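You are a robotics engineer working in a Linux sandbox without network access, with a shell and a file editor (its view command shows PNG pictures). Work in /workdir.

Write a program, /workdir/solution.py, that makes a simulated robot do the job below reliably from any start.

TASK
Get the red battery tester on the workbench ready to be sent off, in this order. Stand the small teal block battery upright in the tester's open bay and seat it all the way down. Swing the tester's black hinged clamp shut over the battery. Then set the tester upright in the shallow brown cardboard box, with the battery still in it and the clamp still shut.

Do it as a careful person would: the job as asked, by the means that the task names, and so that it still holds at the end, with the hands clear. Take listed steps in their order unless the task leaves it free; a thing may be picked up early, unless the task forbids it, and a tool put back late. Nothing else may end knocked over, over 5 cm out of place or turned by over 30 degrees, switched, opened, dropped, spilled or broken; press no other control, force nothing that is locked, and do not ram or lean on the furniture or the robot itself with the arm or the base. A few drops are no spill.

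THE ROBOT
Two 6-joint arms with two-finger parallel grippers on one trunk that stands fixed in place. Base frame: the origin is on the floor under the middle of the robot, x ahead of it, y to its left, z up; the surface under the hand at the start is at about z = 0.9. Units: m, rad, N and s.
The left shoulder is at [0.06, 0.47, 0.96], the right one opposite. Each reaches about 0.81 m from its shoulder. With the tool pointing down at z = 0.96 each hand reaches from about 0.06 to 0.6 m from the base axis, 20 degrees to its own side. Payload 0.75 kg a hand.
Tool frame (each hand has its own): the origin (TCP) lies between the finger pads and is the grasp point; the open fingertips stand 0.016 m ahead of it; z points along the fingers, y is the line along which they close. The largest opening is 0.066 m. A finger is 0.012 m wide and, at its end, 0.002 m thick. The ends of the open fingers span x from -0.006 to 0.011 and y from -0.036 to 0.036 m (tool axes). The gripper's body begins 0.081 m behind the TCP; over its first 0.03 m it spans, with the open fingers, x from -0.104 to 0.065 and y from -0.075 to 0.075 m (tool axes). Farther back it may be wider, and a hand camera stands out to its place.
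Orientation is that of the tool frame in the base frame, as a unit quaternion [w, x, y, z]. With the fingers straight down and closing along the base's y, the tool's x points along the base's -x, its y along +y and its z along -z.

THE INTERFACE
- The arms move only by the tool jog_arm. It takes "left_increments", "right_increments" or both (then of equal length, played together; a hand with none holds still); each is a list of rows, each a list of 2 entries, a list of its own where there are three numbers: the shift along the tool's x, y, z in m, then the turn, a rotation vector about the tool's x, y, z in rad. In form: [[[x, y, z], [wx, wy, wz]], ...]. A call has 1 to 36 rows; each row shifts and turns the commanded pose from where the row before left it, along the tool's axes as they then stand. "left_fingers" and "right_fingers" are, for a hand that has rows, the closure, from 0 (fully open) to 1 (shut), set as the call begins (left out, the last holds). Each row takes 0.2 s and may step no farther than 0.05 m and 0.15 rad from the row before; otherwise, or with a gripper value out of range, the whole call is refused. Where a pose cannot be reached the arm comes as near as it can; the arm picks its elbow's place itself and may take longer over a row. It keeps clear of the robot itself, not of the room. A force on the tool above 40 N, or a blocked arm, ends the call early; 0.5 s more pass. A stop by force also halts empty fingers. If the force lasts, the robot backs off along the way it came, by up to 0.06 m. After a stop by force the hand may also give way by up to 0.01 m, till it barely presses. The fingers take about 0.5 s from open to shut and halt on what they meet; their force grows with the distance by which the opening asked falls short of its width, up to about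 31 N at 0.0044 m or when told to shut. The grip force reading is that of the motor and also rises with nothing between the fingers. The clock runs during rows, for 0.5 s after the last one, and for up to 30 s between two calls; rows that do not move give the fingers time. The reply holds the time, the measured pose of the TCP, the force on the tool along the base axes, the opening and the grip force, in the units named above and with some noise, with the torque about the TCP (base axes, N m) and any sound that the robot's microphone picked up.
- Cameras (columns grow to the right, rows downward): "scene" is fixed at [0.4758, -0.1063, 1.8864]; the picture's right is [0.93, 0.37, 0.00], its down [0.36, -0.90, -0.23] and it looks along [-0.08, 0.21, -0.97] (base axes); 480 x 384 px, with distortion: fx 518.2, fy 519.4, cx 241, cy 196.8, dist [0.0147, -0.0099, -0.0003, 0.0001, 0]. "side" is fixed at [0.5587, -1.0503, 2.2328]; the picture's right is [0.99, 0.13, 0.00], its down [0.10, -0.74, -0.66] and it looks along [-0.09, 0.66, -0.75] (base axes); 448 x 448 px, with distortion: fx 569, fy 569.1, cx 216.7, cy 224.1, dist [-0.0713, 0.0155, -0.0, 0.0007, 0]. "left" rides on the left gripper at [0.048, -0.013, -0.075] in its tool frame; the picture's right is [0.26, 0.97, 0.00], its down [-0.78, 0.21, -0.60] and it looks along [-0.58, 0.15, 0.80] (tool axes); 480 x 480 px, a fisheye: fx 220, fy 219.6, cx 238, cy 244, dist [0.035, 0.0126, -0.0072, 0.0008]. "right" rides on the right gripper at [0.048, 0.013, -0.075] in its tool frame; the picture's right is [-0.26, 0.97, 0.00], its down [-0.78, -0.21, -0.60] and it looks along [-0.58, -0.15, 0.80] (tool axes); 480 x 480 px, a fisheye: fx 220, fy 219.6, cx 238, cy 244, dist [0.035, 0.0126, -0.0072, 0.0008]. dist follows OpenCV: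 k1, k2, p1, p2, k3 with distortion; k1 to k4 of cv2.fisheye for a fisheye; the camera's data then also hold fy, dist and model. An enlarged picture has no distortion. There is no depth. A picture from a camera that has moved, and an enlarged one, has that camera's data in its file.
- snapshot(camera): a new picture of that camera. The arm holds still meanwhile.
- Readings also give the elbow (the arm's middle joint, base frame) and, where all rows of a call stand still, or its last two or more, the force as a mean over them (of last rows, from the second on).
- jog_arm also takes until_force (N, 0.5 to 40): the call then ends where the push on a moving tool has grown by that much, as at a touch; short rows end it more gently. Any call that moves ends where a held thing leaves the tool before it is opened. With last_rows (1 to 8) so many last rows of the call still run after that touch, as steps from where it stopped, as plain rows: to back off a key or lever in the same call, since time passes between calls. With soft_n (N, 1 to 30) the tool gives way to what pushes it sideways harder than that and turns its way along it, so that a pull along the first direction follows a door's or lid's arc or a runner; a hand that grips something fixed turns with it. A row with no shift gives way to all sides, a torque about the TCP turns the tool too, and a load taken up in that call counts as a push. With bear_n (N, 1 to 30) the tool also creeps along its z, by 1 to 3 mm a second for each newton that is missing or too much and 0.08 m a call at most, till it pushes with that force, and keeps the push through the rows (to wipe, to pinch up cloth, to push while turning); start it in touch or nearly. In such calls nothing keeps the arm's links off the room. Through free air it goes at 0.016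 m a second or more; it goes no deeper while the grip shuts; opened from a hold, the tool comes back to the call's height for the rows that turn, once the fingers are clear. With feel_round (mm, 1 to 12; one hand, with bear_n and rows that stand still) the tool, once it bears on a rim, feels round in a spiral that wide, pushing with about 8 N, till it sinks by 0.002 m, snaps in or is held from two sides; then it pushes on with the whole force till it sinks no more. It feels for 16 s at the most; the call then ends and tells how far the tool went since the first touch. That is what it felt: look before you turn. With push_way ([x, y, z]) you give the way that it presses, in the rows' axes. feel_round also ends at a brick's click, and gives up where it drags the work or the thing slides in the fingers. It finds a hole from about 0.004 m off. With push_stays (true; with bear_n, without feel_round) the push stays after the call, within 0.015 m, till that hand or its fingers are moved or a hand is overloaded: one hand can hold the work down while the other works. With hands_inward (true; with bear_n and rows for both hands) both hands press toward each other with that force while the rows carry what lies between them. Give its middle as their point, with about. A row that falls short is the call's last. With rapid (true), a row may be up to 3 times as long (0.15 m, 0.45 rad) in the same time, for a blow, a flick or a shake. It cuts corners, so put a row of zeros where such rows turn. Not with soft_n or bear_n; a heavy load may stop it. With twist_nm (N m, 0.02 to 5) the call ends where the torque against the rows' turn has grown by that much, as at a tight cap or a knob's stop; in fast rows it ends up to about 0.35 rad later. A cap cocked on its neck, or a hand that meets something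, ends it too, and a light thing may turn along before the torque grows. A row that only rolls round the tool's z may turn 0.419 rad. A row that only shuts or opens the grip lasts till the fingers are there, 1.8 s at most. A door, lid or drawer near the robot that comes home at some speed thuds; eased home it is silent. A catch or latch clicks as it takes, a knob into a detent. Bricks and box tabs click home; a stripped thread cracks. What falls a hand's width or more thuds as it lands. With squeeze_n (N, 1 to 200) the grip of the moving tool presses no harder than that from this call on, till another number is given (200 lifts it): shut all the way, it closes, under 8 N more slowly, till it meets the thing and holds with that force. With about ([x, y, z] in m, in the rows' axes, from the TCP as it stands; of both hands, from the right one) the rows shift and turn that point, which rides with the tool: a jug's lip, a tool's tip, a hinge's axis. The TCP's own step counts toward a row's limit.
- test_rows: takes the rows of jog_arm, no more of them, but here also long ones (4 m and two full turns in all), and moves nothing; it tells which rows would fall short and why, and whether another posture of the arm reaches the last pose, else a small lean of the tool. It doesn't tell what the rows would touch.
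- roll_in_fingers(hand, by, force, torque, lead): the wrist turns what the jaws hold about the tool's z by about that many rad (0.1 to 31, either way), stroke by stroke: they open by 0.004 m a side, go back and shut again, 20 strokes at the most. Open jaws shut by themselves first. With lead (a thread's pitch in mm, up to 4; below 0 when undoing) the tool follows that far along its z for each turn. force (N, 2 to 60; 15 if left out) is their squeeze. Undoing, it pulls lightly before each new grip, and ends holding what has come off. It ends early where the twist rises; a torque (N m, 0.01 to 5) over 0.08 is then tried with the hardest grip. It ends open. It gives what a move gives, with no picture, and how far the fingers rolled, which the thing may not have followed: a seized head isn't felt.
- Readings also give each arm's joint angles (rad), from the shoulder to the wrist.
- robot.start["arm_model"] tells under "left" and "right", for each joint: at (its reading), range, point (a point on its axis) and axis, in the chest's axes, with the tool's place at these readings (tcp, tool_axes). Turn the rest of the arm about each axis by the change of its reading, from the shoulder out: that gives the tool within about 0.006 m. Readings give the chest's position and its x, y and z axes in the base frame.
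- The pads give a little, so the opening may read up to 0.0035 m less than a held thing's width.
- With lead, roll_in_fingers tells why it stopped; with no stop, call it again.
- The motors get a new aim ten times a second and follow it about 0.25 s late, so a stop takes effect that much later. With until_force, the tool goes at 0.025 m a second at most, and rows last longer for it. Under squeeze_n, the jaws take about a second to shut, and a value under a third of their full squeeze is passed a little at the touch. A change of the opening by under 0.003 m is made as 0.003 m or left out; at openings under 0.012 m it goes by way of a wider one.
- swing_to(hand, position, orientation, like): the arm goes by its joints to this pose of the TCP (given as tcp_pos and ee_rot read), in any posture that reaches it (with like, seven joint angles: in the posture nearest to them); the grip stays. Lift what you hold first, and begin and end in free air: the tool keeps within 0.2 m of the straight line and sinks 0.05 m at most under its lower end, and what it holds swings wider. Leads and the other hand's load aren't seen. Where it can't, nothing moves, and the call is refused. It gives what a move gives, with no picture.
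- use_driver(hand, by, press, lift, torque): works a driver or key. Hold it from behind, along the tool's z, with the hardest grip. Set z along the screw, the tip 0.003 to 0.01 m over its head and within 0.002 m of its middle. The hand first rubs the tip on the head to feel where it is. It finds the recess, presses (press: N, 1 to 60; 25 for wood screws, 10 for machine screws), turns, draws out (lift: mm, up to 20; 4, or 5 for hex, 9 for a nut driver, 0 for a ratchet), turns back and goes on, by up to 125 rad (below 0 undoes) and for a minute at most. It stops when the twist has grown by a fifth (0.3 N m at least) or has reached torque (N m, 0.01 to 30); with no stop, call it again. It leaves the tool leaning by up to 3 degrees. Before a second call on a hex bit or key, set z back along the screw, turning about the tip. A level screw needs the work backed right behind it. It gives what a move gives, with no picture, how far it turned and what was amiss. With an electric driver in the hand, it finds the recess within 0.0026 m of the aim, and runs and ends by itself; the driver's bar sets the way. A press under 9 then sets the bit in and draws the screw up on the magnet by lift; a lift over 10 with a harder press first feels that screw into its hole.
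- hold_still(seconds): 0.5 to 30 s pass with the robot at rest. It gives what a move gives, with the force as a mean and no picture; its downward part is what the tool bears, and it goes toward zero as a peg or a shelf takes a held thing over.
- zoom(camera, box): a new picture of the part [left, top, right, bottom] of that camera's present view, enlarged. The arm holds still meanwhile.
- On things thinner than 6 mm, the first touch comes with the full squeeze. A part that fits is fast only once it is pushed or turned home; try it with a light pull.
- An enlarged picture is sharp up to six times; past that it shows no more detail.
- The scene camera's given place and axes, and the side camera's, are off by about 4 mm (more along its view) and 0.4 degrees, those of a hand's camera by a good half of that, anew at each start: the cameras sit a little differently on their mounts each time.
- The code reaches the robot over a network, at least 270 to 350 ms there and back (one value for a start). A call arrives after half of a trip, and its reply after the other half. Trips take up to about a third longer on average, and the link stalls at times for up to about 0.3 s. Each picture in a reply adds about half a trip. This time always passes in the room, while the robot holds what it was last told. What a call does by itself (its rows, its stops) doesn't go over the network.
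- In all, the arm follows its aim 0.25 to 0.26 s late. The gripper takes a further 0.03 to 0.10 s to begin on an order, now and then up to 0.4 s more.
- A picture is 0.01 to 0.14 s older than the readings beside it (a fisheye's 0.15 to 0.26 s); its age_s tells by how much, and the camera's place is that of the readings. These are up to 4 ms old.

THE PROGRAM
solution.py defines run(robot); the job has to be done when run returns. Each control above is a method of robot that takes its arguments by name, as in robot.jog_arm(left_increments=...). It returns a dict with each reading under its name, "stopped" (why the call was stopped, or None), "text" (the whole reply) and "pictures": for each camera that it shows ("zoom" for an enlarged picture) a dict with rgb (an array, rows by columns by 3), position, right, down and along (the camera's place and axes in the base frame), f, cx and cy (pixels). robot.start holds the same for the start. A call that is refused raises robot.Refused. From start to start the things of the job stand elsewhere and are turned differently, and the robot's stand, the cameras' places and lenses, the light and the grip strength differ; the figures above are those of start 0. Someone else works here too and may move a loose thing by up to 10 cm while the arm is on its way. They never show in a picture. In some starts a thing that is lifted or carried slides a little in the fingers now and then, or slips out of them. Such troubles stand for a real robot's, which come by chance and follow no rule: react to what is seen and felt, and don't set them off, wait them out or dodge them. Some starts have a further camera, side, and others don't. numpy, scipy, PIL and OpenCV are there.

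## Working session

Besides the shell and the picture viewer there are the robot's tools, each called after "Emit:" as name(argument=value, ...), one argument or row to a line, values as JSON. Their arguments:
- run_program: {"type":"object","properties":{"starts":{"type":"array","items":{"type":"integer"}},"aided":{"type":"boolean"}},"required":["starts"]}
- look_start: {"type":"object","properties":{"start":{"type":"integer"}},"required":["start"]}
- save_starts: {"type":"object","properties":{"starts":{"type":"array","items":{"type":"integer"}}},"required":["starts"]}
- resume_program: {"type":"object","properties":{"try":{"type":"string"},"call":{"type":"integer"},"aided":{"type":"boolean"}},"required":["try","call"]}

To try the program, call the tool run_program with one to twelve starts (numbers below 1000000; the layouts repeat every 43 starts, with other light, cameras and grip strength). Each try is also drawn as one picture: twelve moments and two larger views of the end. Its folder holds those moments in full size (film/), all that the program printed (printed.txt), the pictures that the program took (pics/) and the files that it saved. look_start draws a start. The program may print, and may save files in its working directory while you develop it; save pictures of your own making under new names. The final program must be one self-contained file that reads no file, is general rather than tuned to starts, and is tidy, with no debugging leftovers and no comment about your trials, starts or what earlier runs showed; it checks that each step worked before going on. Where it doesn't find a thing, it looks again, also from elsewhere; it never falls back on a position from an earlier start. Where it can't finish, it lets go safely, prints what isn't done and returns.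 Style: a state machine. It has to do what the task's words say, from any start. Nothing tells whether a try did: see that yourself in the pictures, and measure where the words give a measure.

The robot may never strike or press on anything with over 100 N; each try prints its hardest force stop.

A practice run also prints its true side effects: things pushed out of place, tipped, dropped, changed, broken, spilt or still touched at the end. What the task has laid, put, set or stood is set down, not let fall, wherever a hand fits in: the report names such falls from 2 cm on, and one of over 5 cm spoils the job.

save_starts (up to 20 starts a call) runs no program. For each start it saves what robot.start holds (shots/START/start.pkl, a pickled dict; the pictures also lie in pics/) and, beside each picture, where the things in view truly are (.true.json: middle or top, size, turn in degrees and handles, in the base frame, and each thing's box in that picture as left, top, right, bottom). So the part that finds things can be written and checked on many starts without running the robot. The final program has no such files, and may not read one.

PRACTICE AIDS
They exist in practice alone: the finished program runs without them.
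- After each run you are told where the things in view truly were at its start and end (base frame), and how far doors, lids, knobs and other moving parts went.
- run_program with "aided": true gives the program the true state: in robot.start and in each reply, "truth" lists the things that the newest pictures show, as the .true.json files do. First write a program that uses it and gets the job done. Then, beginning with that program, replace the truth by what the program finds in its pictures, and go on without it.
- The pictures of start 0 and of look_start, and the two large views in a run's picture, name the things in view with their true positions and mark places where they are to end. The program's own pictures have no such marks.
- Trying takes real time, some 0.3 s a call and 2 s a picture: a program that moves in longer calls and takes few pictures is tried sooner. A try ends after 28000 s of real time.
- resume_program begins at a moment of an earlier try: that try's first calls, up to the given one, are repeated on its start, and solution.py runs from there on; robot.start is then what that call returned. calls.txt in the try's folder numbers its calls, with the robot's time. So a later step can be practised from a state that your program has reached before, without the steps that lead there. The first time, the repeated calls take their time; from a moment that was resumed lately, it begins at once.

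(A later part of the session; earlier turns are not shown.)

```bash
cd /workdir; cat src/b_pic.py
```

```text
# ---------------------------------------------------------------- pictures

class Picture:
    """One picture with its lens; place is the camera's pose in the base frame as far as it is known."""

    def __init__(self, data):
        self.rgb = np.asarray(data["rgb"]).astype(np.float32)
        self.focus = np.array([data["f"], data.get("fy", data["f"])], float)
        self.centre = np.array([data["cx"], data["cy"]], float)
        self.fisheye = data.get("model") == "fisheye"
        self.dist = np.array(data.get("dist", np.zeros(5)), float)
        axes = np.array([data["right"], data["down"], data["along"]], float).T
        self.place = pose(Rotation.from_matrix(axes).as_matrix(), data["position"])
        self.size = np.array(self.rgb.shape[1::-1])
        self.smooth = cv2.GaussianBlur(self.rgb, (0, 0), 0.8)
        self.clear = np.ones(self.rgb.shape[:2], np.uint8)
        self.on_hand = False

    def project(self, points):
        """Pixels of points given in the camera's frame."""
        k = self.dist
        if self.fisheye:
            radius = np.linalg.norm(points[..., :2], axis=-1, keepdims=True) + 1e-12
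            angle = np.minimum(np.arctan2(radius, points[..., 2:]), 1.6)
            plane = points[..., :2] / radius * angle * np.polyval([*k[3::-1], 1], angle ** 2)
        else:
            plane = points[..., :2] / np.maximum(points[..., 2:], 1e-3)
            square = np.minimum((plane ** 2).sum(-1, keepdims=True), 1.5)
            plane = plane * (1 + k[0] * square + k[1] * square ** 2)
        return plane * self.focus + self.centre

    def pixels(self, points):
        """Pixels of points given in the base frame."""
        return self.project(apply(inverse(self.place), points))

    def sample(self, image, pixels, outside=0.0):
        return map_coordinates(image, [pixels[..., 1], pixels[..., 0]], order=1, cval=outside)

    def cover(self, points, margin=0, mask=None):
        """Marks the convex hull of these points of the camera's frame as hiding what is behind."""
        hull = cv2.convexHull(np.clip(self.project(points), -5000, 5000).astype(np.int32))
        mask = self.clear if mask is None else mask
        cv2.fillConvexPoly(mask, hull, 0)
        if margin:
            cv2.polylines(mask, [hull], True, 0, 2 * margin)

    def cover_fingers(self, mount, opening):
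        self.on_hand = True
        for finger in apply(inverse(mount), finger_slices(opening)):
            for near, far in zip(finger[:-1], finger[1:]):
                self.cover(np.vstack([near, far]), int(0.02 * self.focus[0]))

    def top_view(self, image, middle, half, cell, z):
        """The image laid on the level plane at height z; rows follow y and columns x."""
        steps = np.arange(-round(half / cell), round(half / cell) + 1) * cell
        x, y = np.meshgrid(middle[0] + steps, middle[1] + steps)
        where = self.pixels(np.stack([x, y, np.full_like(x, z)], -1)).astype(np.float32)
        return cv2.remap(image.astype(np.float32), where[..., 0], where[..., 1], cv2.INTER_LINEAR), x, y

    def chroma(self):
        """Green against red and blue against green; neither changes much with the light."""
        r, g, b = np.moveaxis(np.log(self.smooth + 6), -1, 0)
        return g - r, b - g

    def red(self):
        green, blue = self.chroma()
        return (green < -0.7) & (blue > 0.45 * green - 0.1)

    def teal(self):
        green, blue = self.chroma()
        return (green > 0.15) & (blue < np.minimum(0.06, 0.6 * green - 0.24))

    def greenish(self):
        """What may be teal in deep shade, under glare or with the bench mirrored in it."""
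        return self.chroma()[0] > -0.1

    def brown(self):
        green, blue = self.chroma()
        return (green > -0.62) & (green < -0.1) & (blue < -0.27)

    def wood(self):
        """What is as deeply brown as most of the brown in the picture; wood seen through glass is paler."""
        green, blue = np.moveaxis(self.smooth[..., 1:], -1, 0) + 1
        brown = self.brown() & (self.clear > 0)
        return brown & (blue < green * np.median((blue / green)[brown]) ** 0.75)

    def blackness(self):
        green, blue = self.chroma()
        return np.clip((green + blue + 0.95) / 0.5, 0, 1) * (green < 0.3) * (self.smooth.max(-1) < 110)

    def darkness(self):
        return -25 * np.log(self.smooth[..., :2].sum(-1) + 20)

    def channels(self):
        """Pictures in which the case, battery, display, rim, lamps, clamp and fingers stand out."""
        r, g, b = np.moveaxis(self.smooth, -1, 0)
        near_teal = cv2.dilate(self.teal.astype(np.uint8), np.ones((9, 9))) > 0
        teal = np.where(near_teal, np.minimum(g - r - 0.8 * np.maximum(b - g, 0), 35), np.nan)
        grey = 25 * np.minimum(sum(self.chroma()), 0)
        return [np.minimum(r - 1.5 * g, 50), teal, g - 0.3 * r, b, grey, grey + 0.6 * self.darkness(), -r / 2]


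RED, TEAL, PALE, SILVER, GREY, BLACK, DARK = range(7)
WORK_MIDDLE = (0.55, 0.17)


# ---------------------------------------------------------------- fitting shapes to edges
# An edge sample is a row: point, direction of the edge, outward direction, channel.

def edge_samples(start, along, length, outward, channel, spacing):
    count = max(2, int(length / spacing))
    points = start + np.outer((np.arange(count) + 0.5) / count * length, along)
    return np.c_[points, np.tile(np.r_[along, outward, channel], (count, 1))]


def outline(cuboid, radius, eye, channel, spacing=3 * MM, glances=(0.0,)):
    """The outline of a cuboid with rounded edges as seen from eye.

    A glossy face loses its colour when it is seen at less than some glancing angle, whose sine lies among
    the glances; only the edges are given that bound the colour at all of them.
    """
    low, high = grown(cuboid, -radius)
    rows = [np.zeros((0, 10))]
    for a, side_b, side_c, turn in itertools.product(range(3), (-1, 1), (-1, 1), (-1, 1)):
        b, c = (a + 1) % 3, (a + 2) % 3
        start = np.where(EYE[b] * side_b + EYE[c] * side_c > 0, high, low)
        ray = (start - eye) * (1 - EYE[a])
        length = np.hypot(np.linalg.norm(ray), (low[a] + high[a]) / 2 - eye[a])
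        ratios = np.minimum((radius + length * np.array(glances)) / (np.linalg.norm(ray) + 1e-9), 1)[:, None]
        normals = turn * np.cross(EYE[a], unit(ray)) * np.sqrt(1 - ratios ** 2) - unit(ray) * ratios
        if (normals[:, [b, c]] * [side_b, side_c] > 0).all():
            rows.append(edge_samples(start + normals[0] * radius, EYE[a], high[a] - low[a], normals[0], channel,
                                     spacing))
    return np.vstack(rows)


def top_edges(cuboid, channel, way=1, spacing=2 * MM):
    rows = []
    for a, side in itertools.product((0, 1), (0, 1)):
        start = cuboid[1].copy()
        start[a], start[1 - a] = cuboid[0, a] + MM, cuboid[side, 1 - a]
        length = cuboid[1, a] - cuboid[0, a] - 2 * MM
        rows.append(edge_samples(start, EYE[a], length, EYE[1 - a] * (2 * side - 1) * way, channel, spacing))
    return np.vstack(rows)


def round_edges(cuboid, eye, channel):
    """The outline, seen from eye, of the upright cylinder that fills the cuboid."""
    middle, outward = cuboid.mean(0), rot(np.outer(np.arange(16) * np.pi / 8, UP))[:, 0]
    points = middle + outward * (cuboid[1] - middle)
    points[:, 2] = np.where(dot(eye - points, outward) > 0, *cuboid[:, 2])
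    return np.c_[points, np.cross(UP, outward), outward, np.full(16, channel)]


def crosses(points, ends, solids):
    """Which of the segments from points to ends pass through one of the solids."""
    hit = np.zeros(len(points), bool)
    for T, (low, high) in solids:
        starts = apply(inverse(T), points)
        rays = apply(inverse(T), ends) - starts + 1e-12
        a, b = (low - starts) / rays, (high - starts) / rays
        enter, leave = np.minimum(a, b).max(1), np.maximum(a, b).min(1)
        hit |= (leave > np.maximum(enter, 2 * MM / np.linalg.norm(rays, axis=1))) & (enter < 1)
    return hit


def unhidden(rows, eye, in_front, behind=()):
    points = rows[:, :3]
    return rows[~crosses(points, eye, in_front) & ~crosses(points, 2 * points - eye, behind)]


def clamp_edges(eye, angle):
    T = clamp_frame(angle)
    eye, rows = apply(inverse(T), eye), []
    for part, other, radius in ((CLAMP_PLATE, CLAMP_TAB, MM), (CLAMP_TAB, CLAMP_PLATE, 2 * MM)):
        rows.append(unhidden(outline(part, radius, eye, BLACK), eye, [(HERE, other)], [(HERE, other)]))
    rows = np.vstack(rows)
    return np.c_[apply(T, rows[:, :3]), rows[:, 3:6] @ T[:3, :3].T, rows[:, 6:9] @ T[:3, :3].T, rows[:, 9]]


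def tester_edges(eye, clamp=None, loaded=False):
    post, collar, button = ([(HERE, part)] for part in (POST, grown(COLLAR, -0.4 * MM), BUTTON))
    edges = unhidden(np.vstack([
        unhidden(outline(CASE, 5 * MM, eye, RED), eye, (), post + collar + button),
        unhidden(outline(POST, 0.5 * MM, eye, RED), eye, (), [(HERE, grown(CASE, MM))] + collar),
        unhidden(top_edges(DISPLAY, PALE), eye, post + collar),
        unhidden(np.vstack([top_edges(COLLAR, SILVER), top_edges(BAY, SILVER, -1)]), eye, post),
        unhidden(np.vstack([round_edges(part, eye, GREY) for part in (BUTTON, *LAMPS)]), eye, post + collar)]),
        eye, [(HERE, BATTERY + SEAT)] * loaded)
    if clamp is None:
        return edges
    grey = [(HERE, part) for part in [COLLAR, DISPLAY, BUTTON] + [BATTERY + SEAT] * loaded]
    return np.vstack([unhidden(edges, eye, clamp_solids(clamp)), unhidden(clamp_edges(eye, clamp), eye, post, grey)])


def battery_edges(eye):
    terminals = [(HERE, grown(part, 0.5 * MM)) for part in TERMINALS]
    return unhidden(outline(BATTERY, 1.5 * MM, eye, TEAL, 1.5 * MM, (0.14, 0.3)), eye, terminals)


def finger_edges(opening):
    """The fingertips' outline as the hand's camera sees it, in the tool's frame."""
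    rows = []
    for side in (-1, 1):
        line = (FINGER_OUTLINE + [0, opening / 2, 0]) * [1, side, 1]
        for a, b, outward, spacing in zip(line, line[1:], ([1, 0, 0.5], UP, [-1, 0, 0.5]), (2, 0.8, 2)):
            rows.append(edge_samples(a + 1.5 * MM * unit(b - a), unit(b - a), np.linalg.norm(b - a) - 3 * MM,
                                     outward, DARK, spacing * MM))
    return np.vstack(rows)


def match_edges(picture, seen, edges, reach):
    """Looks across each visible edge for the step in its channel: edges, pixels, normals, strengths."""
    at = picture.project(apply(seen, edges[:, :3]))
    keep = picture.sample(picture.clear, at) > 0.5
    edges, at = edges[keep], at[keep]
    along = unit(picture.project(apply(seen, edges[:, :3] + 1e-4 * edges[:, 3:6])) - at)
    outward = picture.project(apply(seen, edges[:, :3] + 1e-4 * edges[:, 6:9])) - at
    normal = np.c_[-along[:, 1], along[:, 0]]
    normal *= np.sign((normal * outward).sum(1))[:, None]
    step = max(0.5, reach / 30)
    offsets = np.arange(-reach - 2 * step, reach + 2.01 * step, step)
    grid = (at[:, None, None] + normal[:, None, None] * offsets[:, None, None]
            + along[:, None, None] * np.array([[-1.5], [0], [1.5]]))
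    profile = np.zeros(grid.shape[:2])
    for index, channel in enumerate(picture.channels):
        own = edges[:, 9] == index
        profile[own] = picture.sample(channel, grid[own], np.nan).mean(2)
    outermost = edges[:, 9] <= TEAL
    profile[outermost] = np.fmax.accumulate(profile[outermost, ::-1], 1)[:, ::-1]
    offsets = offsets[1:-1]
    drop = np.nan_to_num(profile[:, :-2] - profile[:, 2:])
    best = np.argmax(drop * np.exp(-0.5 * (offsets / reach) ** 2), 1)
    strength = drop[np.arange(len(edges)), best]
    weight = np.clip(drop - 0.6 * strength[:, None], 0, None) * (abs(offsets - offsets[best, None]) <= 5 * step)
    found = (weight * offsets).sum(1) / (weight.sum(1) + 1e-9)
    return edges, at + normal * found[:, None], normal, strength


class Fit:
    """A shape's pose in the camera's frame, with the number and share of its visible edges that agree."""

    def __init__(self, picture, start, edges_from, spread, reaches=(12, 8, 5, 3, 3), pivot=np.zeros(3)):
        self.picture, self.share, self.count, self.worth = picture, 0.0, 0, 0.0
        self.seen = start
        state = np.zeros(6)

        def moved(x):
            return start @ pose(rot(x[3:]), x[:3] + pivot - rot(x[3:]) @ pivot)

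        for reach in reaches:
            edges = edges_from(inverse(self.seen)[:3, 3])
            edges, found, normal, strength = match_edges(picture, self.seen, edges, reach)
            usable = strength > 2.5
            if usable.sum() < 12:
                self.share, self.count = 0.0, 0
                return

            def miss(x):
                return ((picture.project(apply(moved(x), edges[:, :3])) - found) * normal).sum(1)

            for _ in range(4):
                residual = miss(state)
                slope = np.array([miss(state + d) - residual for d in np.eye(6) * 1e-5]).T / 1e-5
                weight = usable / (1 + (residual / (reach / 5)) ** 2) / max(4.0, reach)
                normal_matrix = slope.T @ (slope * weight[:, None]) + np.diag(spread ** -2.0)
                state = state - np.linalg.solve(normal_matrix, slope.T @ (weight * residual) + state / spread ** 2)
            self.seen = moved(state)
            agree = usable & (abs(miss(state)) < 0.43 * reach)
            self.share, self.count = agree.mean(), agree.sum()
        self.worth = self.share * min(self.count / 40, 1)

    @property
    def pose(self):
        return self.picture.place @ self.seen


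def best_fit(fits, enough):
    """The best of these fits, which are tried only until one is worth enough."""
    best = None
    for fit in fits:
        if best is None or fit.worth > best.worth:
            best = fit
            if fit.worth > enough:
                break
    return best


def fit_mount(picture, mount, opening):
    """Corrects the camera's given place on the hand by where it sees the fingertips."""
    fit = Fit(picture, inverse(mount), lambda eye: finger_edges(opening), np.repeat([2.3 * MM, 0.23 * DEG], 3),
              (12, 9, 7, 5, 3, 2, 2), mount[:3, 3])
    return inverse(fit.seen) if fit.share > 0.55 else mount


def spread_for(picture):
    """How far a thing that stands on the bench may seem to be off a first guess in this picture."""
    if picture.on_hand:
        return np.array([20 * MM, 20 * MM, 15 * MM, 5 * DEG, 5 * DEG, 10 * DEG])
    return np.array([20 * MM, 20 * MM, 2 * MM, 0.5 * DEG, 0.5 * DEG, 10 * DEG])


def blobs(mask, x, y, cell):
    """Area and middle of each patch of a mask over a top view, largest first."""
    count, labels = cv2.connectedComponents(mask.astype(np.uint8))
    found = [((labels == i).sum() * cell ** 2, np.array([x[labels == i].mean(), y[labels == i].mean()]))
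             for i in range(1, count)]
    return sorted(found, key=lambda item: -item[0])


def match_silhouette(picture, mask, middle, parts, level, yaws, half, cell, scales=(0.92, 1.0, 1.08)):
< truncated lines 316-349 >
...bout where it is expected: first by its red outline, from a few starts if need be."""
    def red_edges(eye):
        edges = tester_edges(eye, clamp, loaded)
        return edges[edges[:, 9] == RED]

    def fits():
        for nudge in np.array([[0, 0, 0], [1, 0, 0], [-1, 0, 0], [0, 1, 0], [0, -1, 0]]) * 5 * DEG:
            seen = pose(rot(nudge)) @ inverse(picture.place) @ guess
            rough = Fit(picture, seen, red_edges, spread_for(picture) * [1, 1, 1, 0.4, 0.4, 0.5],
                        reaches_for(picture, guess[:3, 3], 25 * MM, 4 * MM))
            yield fit_tester(picture, rough.pose, clamp, loaded, 5 * MM)
            yield fit_tester(picture, picture.place @ seen, clamp, loaded, 11 * MM)

    return best_fit(fits(), 0.8)


def silhouette(picture, seen, solids):
    """The pixels that these solids fill when their frame has this pose in the camera's."""
    mask = np.ones_like(picture.clear)
    for T, cuboid in solids:
        picture.cover(apply(seen @ T, corners(cuboid)), mask=mask)
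    return mask == 0


def battery_fit(picture, guess, spread, pivot):
    """Fits the battery's edges; the fit's worth is mostly how well the picture's teal then fills its shape."""
    fit = Fit(picture, inverse(picture.place) @ guess, battery_edges, spread,
              reaches_for(picture, guess[:3, 3], 9 * MM), pivot)
    eye = inverse(fit.seen)[:3, 3] - BATTERY.mean(0)
    axis = np.argmax((abs(eye) - np.ptp(BATTERY, axis=0) / 2) / np.ptp(BATTERY, axis=0))
    face = grown(BATTERY, -MM)
    face[:, axis] = BATTERY[int(eye[axis] > 0), axis]
    front, whole, near = (silhouette(picture, fit.seen, [(HERE, part)]) & (picture.clear > 0)
                          for part in (face, BATTERY, grown(BATTERY, 15 * MM)))
    speck, letter = (np.ones((int(size * picture.focus[0] / np.linalg.norm(eye)) | 1,) * 2) for size in (0.0012, 0.013))
    teal = cv2.morphologyEx(picture.teal.astype(np.uint8), cv2.MORPH_OPEN, speck)
    filled = (cv2.morphologyEx(teal * whole, cv2.MORPH_CLOSE, letter) > 0) & whole
    doubtful = front & ~filled & picture.greenish
    total = (filled | front | (teal > 0) & near).sum() - 0.6 * doubtful.sum()
    fit.worth = 0.8 * filled.sum() / (total + 50) + 0.2 * fit.share
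    return fit


def fit_battery(picture, guess, spread=(15, 15, 6, 2, 2, 5)):
    """spread tells how far the guess may be off, in millimetres and degrees along the bench's axes."""
    spread = np.abs(np.reshape(spread, (2, 3)) @ abs(guess[:3, :3])) * [[MM], [DEG]]
    return battery_fit(picture, guess, spread.ravel(), BATTERY.mean(0))


def slides(T, tool):
    """Poses that a held thing may have come to by sliding down and turning between the pads."""
    return [shifted(tool @ pose(rot([0, turn * DEG, 0])) @ inverse(tool) @ T, -drop * MM * UP)
            for turn in (0, -11, 11, -22, 22, -33, 33) for drop in (0, 6, 12)]


def fit_held_battery(picture, guess, tool):
    """The pads leave the battery free only to slide and turn in their plane, and mostly it does neither."""
    def fit(T, slide, turn):
        across = abs(tool[:3, 1] @ T[:3, :3])
        spread = np.r_[(slide + (3 - slide) * across) * MM, (0.7 + (turn - 0.7) * across) * DEG]
        return battery_fit(picture, T, spread, apply(inverse(T), tool[:3, 3]))

    picture.clear[:] = 1
    still = fit(guess, 1.0, 0.5)
    moved = [fit(shifted(guess, -drop * MM * UP), 4, 4) for drop in (0, 7, 14)]
    return max([still] + moved, key=lambda found: found.worth + 0.025 * (found is still)
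               - np.dot(gap_between(found.pose, guess), (2, 0.15)))


# ---------------------------------------------------------------- finding the things

def on_bench(x, y, margin=0.0):
    return (x > 0.28 + margin) & (x < 0.83 - margin) & (y < 0.6 - margin)


def search_tester(picture, clamp=None, loaded=False):
    """Finds the tester anywhere on the bench in this picture; gives its best fit, or None."""
    view, x, y = picture.top_view(picture.red() * picture.clear, WORK_MIDDLE, 0.5, 3 * MM, BENCH + CASE[1, 2])
    mask = cv2.morphologyEx((view > 0.5).astype(np.uint8), cv2.MORPH_CLOSE, np.ones((5, 5)))
    patches = blobs(mask * on_bench(x, y), x, y, 3 * MM)
    if not patches or patches[0][0] < 15e-4:
        return None
    ring = corners(CASE + [[-0.012, -0.012, 0], [0.012, 0.012, 0]])
    parts = [(ring, -0.5), (corners(CASE), 0.5), (corners(DISPLAY), -1.5), (corners(BUTTON), -1.5),
             (corners(COLLAR)[1::2], -0.7), (corners(POST), 0.7)]
    guesses = match_silhouette(picture, picture.red(), patches[0][1], parts, CASE[1, 2],
                               np.arange(0, 360, 6) * DEG, 0.12, 2 * MM)
    other = next(T for T in guesses if abs(wrap(yaw_of(T) - yaw_of(guesses[0]))) > 30 * DEG)
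    return max((fit_tester(picture, T, clamp, loaded, 11 * MM) for T in guesses[:4] + [other]), key=lambda fit: fit.share)


def clamp_angle(picture, seen):
    """The angle at which the clamp covers the most black, and how black it is then.

    Its spring throws the clamp open or shut, so the angles between count for less.
    """
    black, rated = picture.blackness(), []
    known = (picture.clear > 0) & ~silhouette(picture, seen, [(HERE, BUTTON)])
    for angle in np.arange(0, 117, 1.5) * DEG:
        shape = silhouette(picture, seen, clamp_solids(angle)) & known
        if apply(inverse(seen @ clamp_frame(angle)), np.zeros(3))[2] < 0:
            shape &= ~silhouette(picture, seen, [(clamp_frame(angle), CLAMP_CONTACTS)])
        weight = 0.5 if 40 * DEG < angle < 90 * DEG else 1.0
        rated.append((weight * (black[shape] - 0.5).sum(), angle, black[shape].sum() / (shape.sum() + 30)))
    return max(rated)[1:]


def battery_is_seated(picture, seen, clamp):
    """Whether the battery stands upright on the floor of the bay of the tester that is seen in this pose."""
    seat, eye = shifted(HERE, SEAT), inverse(seen)[:3, 3]
    rim = unhidden(top_edges(COLLAR, SILVER)[:, :3], eye, [(seat, grown(BATTERY, 4 * MM))])
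    if picture.sample(picture.teal.astype(float), picture.project(apply(seen, rim))).sum() > 0.15 * len(rim):
        return False
    for solid in [(HERE, part) for part in walls(COLLAR, BAY) + [POST]] + clamp_solids(clamp):
        if crosses(apply(seat, corners(BATTERY)), eye, [solid]).any():
            picture.cover(apply(seen @ solid[0], corners(solid[1])), 1)
    fit = fit_battery(picture, picture.place @ seen @ seat, (3, 3, 6, 5, 5, 8))
    standing = inverse(seen @ seat) @ fit.seen
    return bool(fit.worth > 0.68 and np.linalg.norm(standing[:3, 3]) < 8 * MM and lean_of(standing) < 12 * DEG)


def battery_spots(pictures):
    """The places on the bench that look most like the battery, the likeliest first."""
    score, cell = 0.0, 3 * MM
    for picture in pictures:
        view, x, y = picture.top_view(picture.teal * picture.clear, WORK_MIDDLE, 0.45, cell, BENCH + 24 * MM)
        score = score + np.clip(cv2.GaussianBlur(view, (0, 0), 4) - 2 * cv2.GaussianBlur(view, (0, 0), 14), 0, 0.3)
    score = cv2.GaussianBlur(score, (0, 0), 3) * on_bench(x, y)
    peaks = (score == cv2.dilate(score, np.ones((17, 17)))) & (score > 0.02)
    return np.c_[x[peaks], y[peaks]][np.argsort(-score[peaks])]


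def search_battery(picture, middle, floors):
    """Finds the battery near this place in a close picture, standing or lying; gives its best fit."""
    mask = cv2.morphologyEx(picture.teal.astype(np.uint8), cv2.MORPH_CLOSE, np.ones((25, 25)))
    fits = []
    for rest, floor in itertools.product(BATTERY_RESTS, floors):
        rest = shifted(rest, floor * UP)
        parts = [(apply(rest, corners(grown(BATTERY, 5 * MM))), -0.5), (apply(rest, corners(BATTERY)), 1.0)]
        guesses = match_silhouette(picture, mask, middle, parts, floor + 15 * MM, np.arange(0, 180, 7.5) * DEG,
                                   0.07, MM, (1.0,))
        other = next(T for T in guesses if abs(wrap(yaw_of(T) - yaw_of(guesses[0]), np.pi)) > 30 * DEG)
        fits += [fit_battery(picture, T @ rest) for T in (guesses[0], other)]
    fits.sort(key=lambda fit: -fit.worth)
    if fits[0].worth < 0.92:
        T = fits[0].pose
        fits += [fit_battery(picture, pose(rot_z(turn * DEG) @ T[:3, :3], T[:3, 3])) for turn in (-26, -13, 13, 26)]
        fits.sort(key=lambda fit: -fit.worth)
    if fits[0].worth > 0.88:
        return fits[0]
    askew = [fit_battery(picture, fit.pose, (15, 15, 15, 20, 20, 20)) for fit in fits[:4]]
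    return max(fits + askew, key=lambda fit: fit.worth - 0.04 * (fit in askew))


def marked_way_round(fit):
    """Of the four poses that share the battery's outline, the one that its marks agree with, and its lead."""
    picture, middle = fit.picture, BATTERY.mean(0)
    red, teal, brown = (mask.astype(np.float32) for mask in (picture.red(), picture.teal, picture.brown()))
    label = np.array(list(itertools.product(*(np.linspace(*PLUS_LABEL[:, a], n) for a, n in enumerate((6, 2, 6))))))
    circle = rot(np.outer(np.arange(16) * np.pi / 8, UP))[:, 0]
    found = []
    for turn in (np.zeros(3), *(np.pi * EYE)):
        seen = fit.seen @ pose(rot(turn), middle - rot(turn) @ middle)

        def share(mask, points):
            shown = unhidden(points, inverse(seen)[:3, 3], [(HERE, grown(BATTERY, -0.1 * MM))])
            at = picture.project(apply(seen, shown))
            return (picture.sample(mask, at) * picture.sample(picture.clear, at)).sum() / len(points)

        metal = [[share(1 - np.maximum(teal, brown), TERMINALS[0].mean(0) * [side, 1, 1] + MM * UP + radius * MM * circle)
                  for radius in (1.5, 3.4)] for side in (1, -1)]
        found.append((3 * share(red, label) + (metal[0][0] + metal[1][0] + metal[1][1] - metal[0][1]) / 2, seen))
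    found.sort(key=lambda item: -item[0])
    return picture.place @ found[0][1], found[0][0] - found[1][0]


def search_box(pictures, last=None):
    """Finds the box by the sharp lines of its rim and foot with plain brown inside; gives its pose and score.

    Given its last pose, the search keeps to the neighbourhood, and another place has to match plainly better.
    """
    cell, middle, layers = 2.5 * MM, np.array([0.55, -0.05]), 0.0
    for picture, level in itertools.product(pictures, (BOX[1, 2], BOX_FLOOR)):
        def view(image):
            return picture.top_view(image, middle, 0.52, cell, BENCH + level)[0]

        known = cv2.erode(view(picture.clear), np.ones((7, 7)))
        brown = view(picture.brown())
        dark = view(picture.darkness())
        fine = dark - cv2.GaussianBlur(dark, (0, 0), 2.0)
        slope = cv2.Sobel(fine, -1, 1, 0) / 4 + 1j * cv2.Sobel(fine, -1, 0, 1) / 4
        lines = slope ** 2 / (abs(slope) ** 2 + 4) * known * cv2.blur(brown, (5, 5)) * (1.0 if level > 0.03 else 0.6)
        plain = known * brown * (0.25 - np.minimum(abs(cv2.GaussianBlur(dark, (0, 0), 1.5)
                                                       - cv2.GaussianBlur(dark, (0, 0), 6)) / 3, 0.6))
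        layers = layers + np.dstack([lines.real, lines.imag, plain]).astype(np.float32)
    size, (long, short) = len(layers), np.round(BOX[1, :2] / cell - 0.6).astype(int)
    layers = cv2.GaussianBlur(layers, (0, 0), 1.0) / len(pictures)
    grid = (np.dstack(np.meshgrid(np.arange(long, size - long), np.arange(short, size - short))) - size // 2) * cell
    best, found = -np.inf, None
    for yaw in np.arange(180) * DEG if last is None else yaw_of(last) + np.arange(-16, 17) * DEG:
        turned = cv2.warpAffine(layers, cv2.getRotationMatrix2D((size // 2, size // 2), yaw / DEG, 1), (size, size))
        across = turned[..., 0] * np.cos(2 * yaw) + turned[..., 1] * np.sin(2 * yaw)
        ends = cv2.blur(np.maximum(across, 0), (1, 2 * short + 1))
        sides = cv2.blur(np.maximum(-across, 0), (2 * long + 1, 1))
        score = sum(np.roll(ends, way * long, 1) + np.roll(sides, way * short, 0) for way in (-1, 1)) / 4
        score = (score + cv2.blur(turned[..., 2], (2 * long - 15, 2 * short - 15)))[short:-short, long:-long]
        spots = middle + grid.reshape(-1, 2) @ rot_z(yaw)[:2, :2].T
        score = score.ravel()
        if last is not None:
            away = np.linalg.norm(spots - last[:2, 3], axis=1)
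            score -= 0.06 * (away > 0.03) + (away > 0.13)
        if score.max() > best:
            best, found = score.max(), flat_pose(*spots[score.argmax()], yaw)
    return found, best


def rectangles_around(points, cell):
    """Turned rectangles that cover these cells of a top view and little else."""
    middle, size, angle = cv2.minAreaRect(points.astype(np.float32))
    if len(points) * cell ** 2 > 0.55 * np.prod(size):
        return [(flat_pose(*middle, angle * DEG), np.array(size) / 2)]
    first = (points - middle) @ rot_z(angle * DEG)[:2, np.argmax(size)] > 0
    return rectangles_around(points[first], cell) + rectangles_around(points[~first], cell)


def find_obstacles(pictures, known, box):
    """Upright blocks around whatever else stands on the bench: what is not bare wood from any side."""
    cell, masks = 4 * MM, []
    for picture in pictures:
        clear = picture.clear.copy()
        for T, cuboid in known:
            picture.cover(apply(inverse(picture.place) @ T, corners(grown(cuboid, 6 * MM))), mask=clear)
        masks.append((clear, picture.wood()))

    def count_views(level):
        """For each cell at this height, how many pictures show it, and how many of them show wood there."""
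        views = np.array([[picture.top_view(mask, WORK_MIDDLE, 0.45, cell, BENCH + level)[0] > 0.5 for mask in pair]
                          for picture, pair in zip(pictures, masks)], np.uint8)
        wood = [cv2.erode(bare | 1 - shown, np.ones((3, 3))) & shown for shown, bare in views]
        return views[:, 0].sum(0), np.sum(wood, 0)

    shown, wood = count_views(0.0)
    x, y = pictures[0].top_view(masks[0][0], WORK_MIDDLE, 0.45, cell, BENCH)[1:]
    top = cv2.morphologyEx(((wood >= 2) & (wood >= 0.7 * shown)).astype(np.uint8), cv2.MORPH_OPEN, np.ones((3, 3)))
    cv2.fillConvexPoly(top, cv2.convexHull(cv2.findNonZero(top)), 1)
    by_box = (abs(apply(inverse(box), np.dstack([x, y, x]))[..., :2]) < BOX[1, :2] + 0.025).all(-1)
    height, standing = 0.0, (cv2.erode(top, np.ones((9, 9))) > 0) & on_bench(x, y, 0.03) & ~by_box
    for level in np.arange(1, 11) * 0.012:
        shown, wood = count_views(level)
        standing = standing & (shown >= 2) & (wood == 0)
        height = height + 0.012 * standing
    solids = []
    for low, high in ((0.02, 0.048), (0.05, 0.084), (0.09, 0.12)):
        count, labels = cv2.connectedComponents((height > low).astype(np.uint8))
        for own in (labels == index for index in range(1, count)):
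            for T, half in rectangles_around(np.c_[x[own], y[own]], cell) if own.sum() >= 6 else ():
                corner = np.array([*(half + cell / 2), min(height[own].max(), high) + 0.012])
                solids.append((T, np.array([corner * [-1, -1, 0], corner])))
    return solids
```

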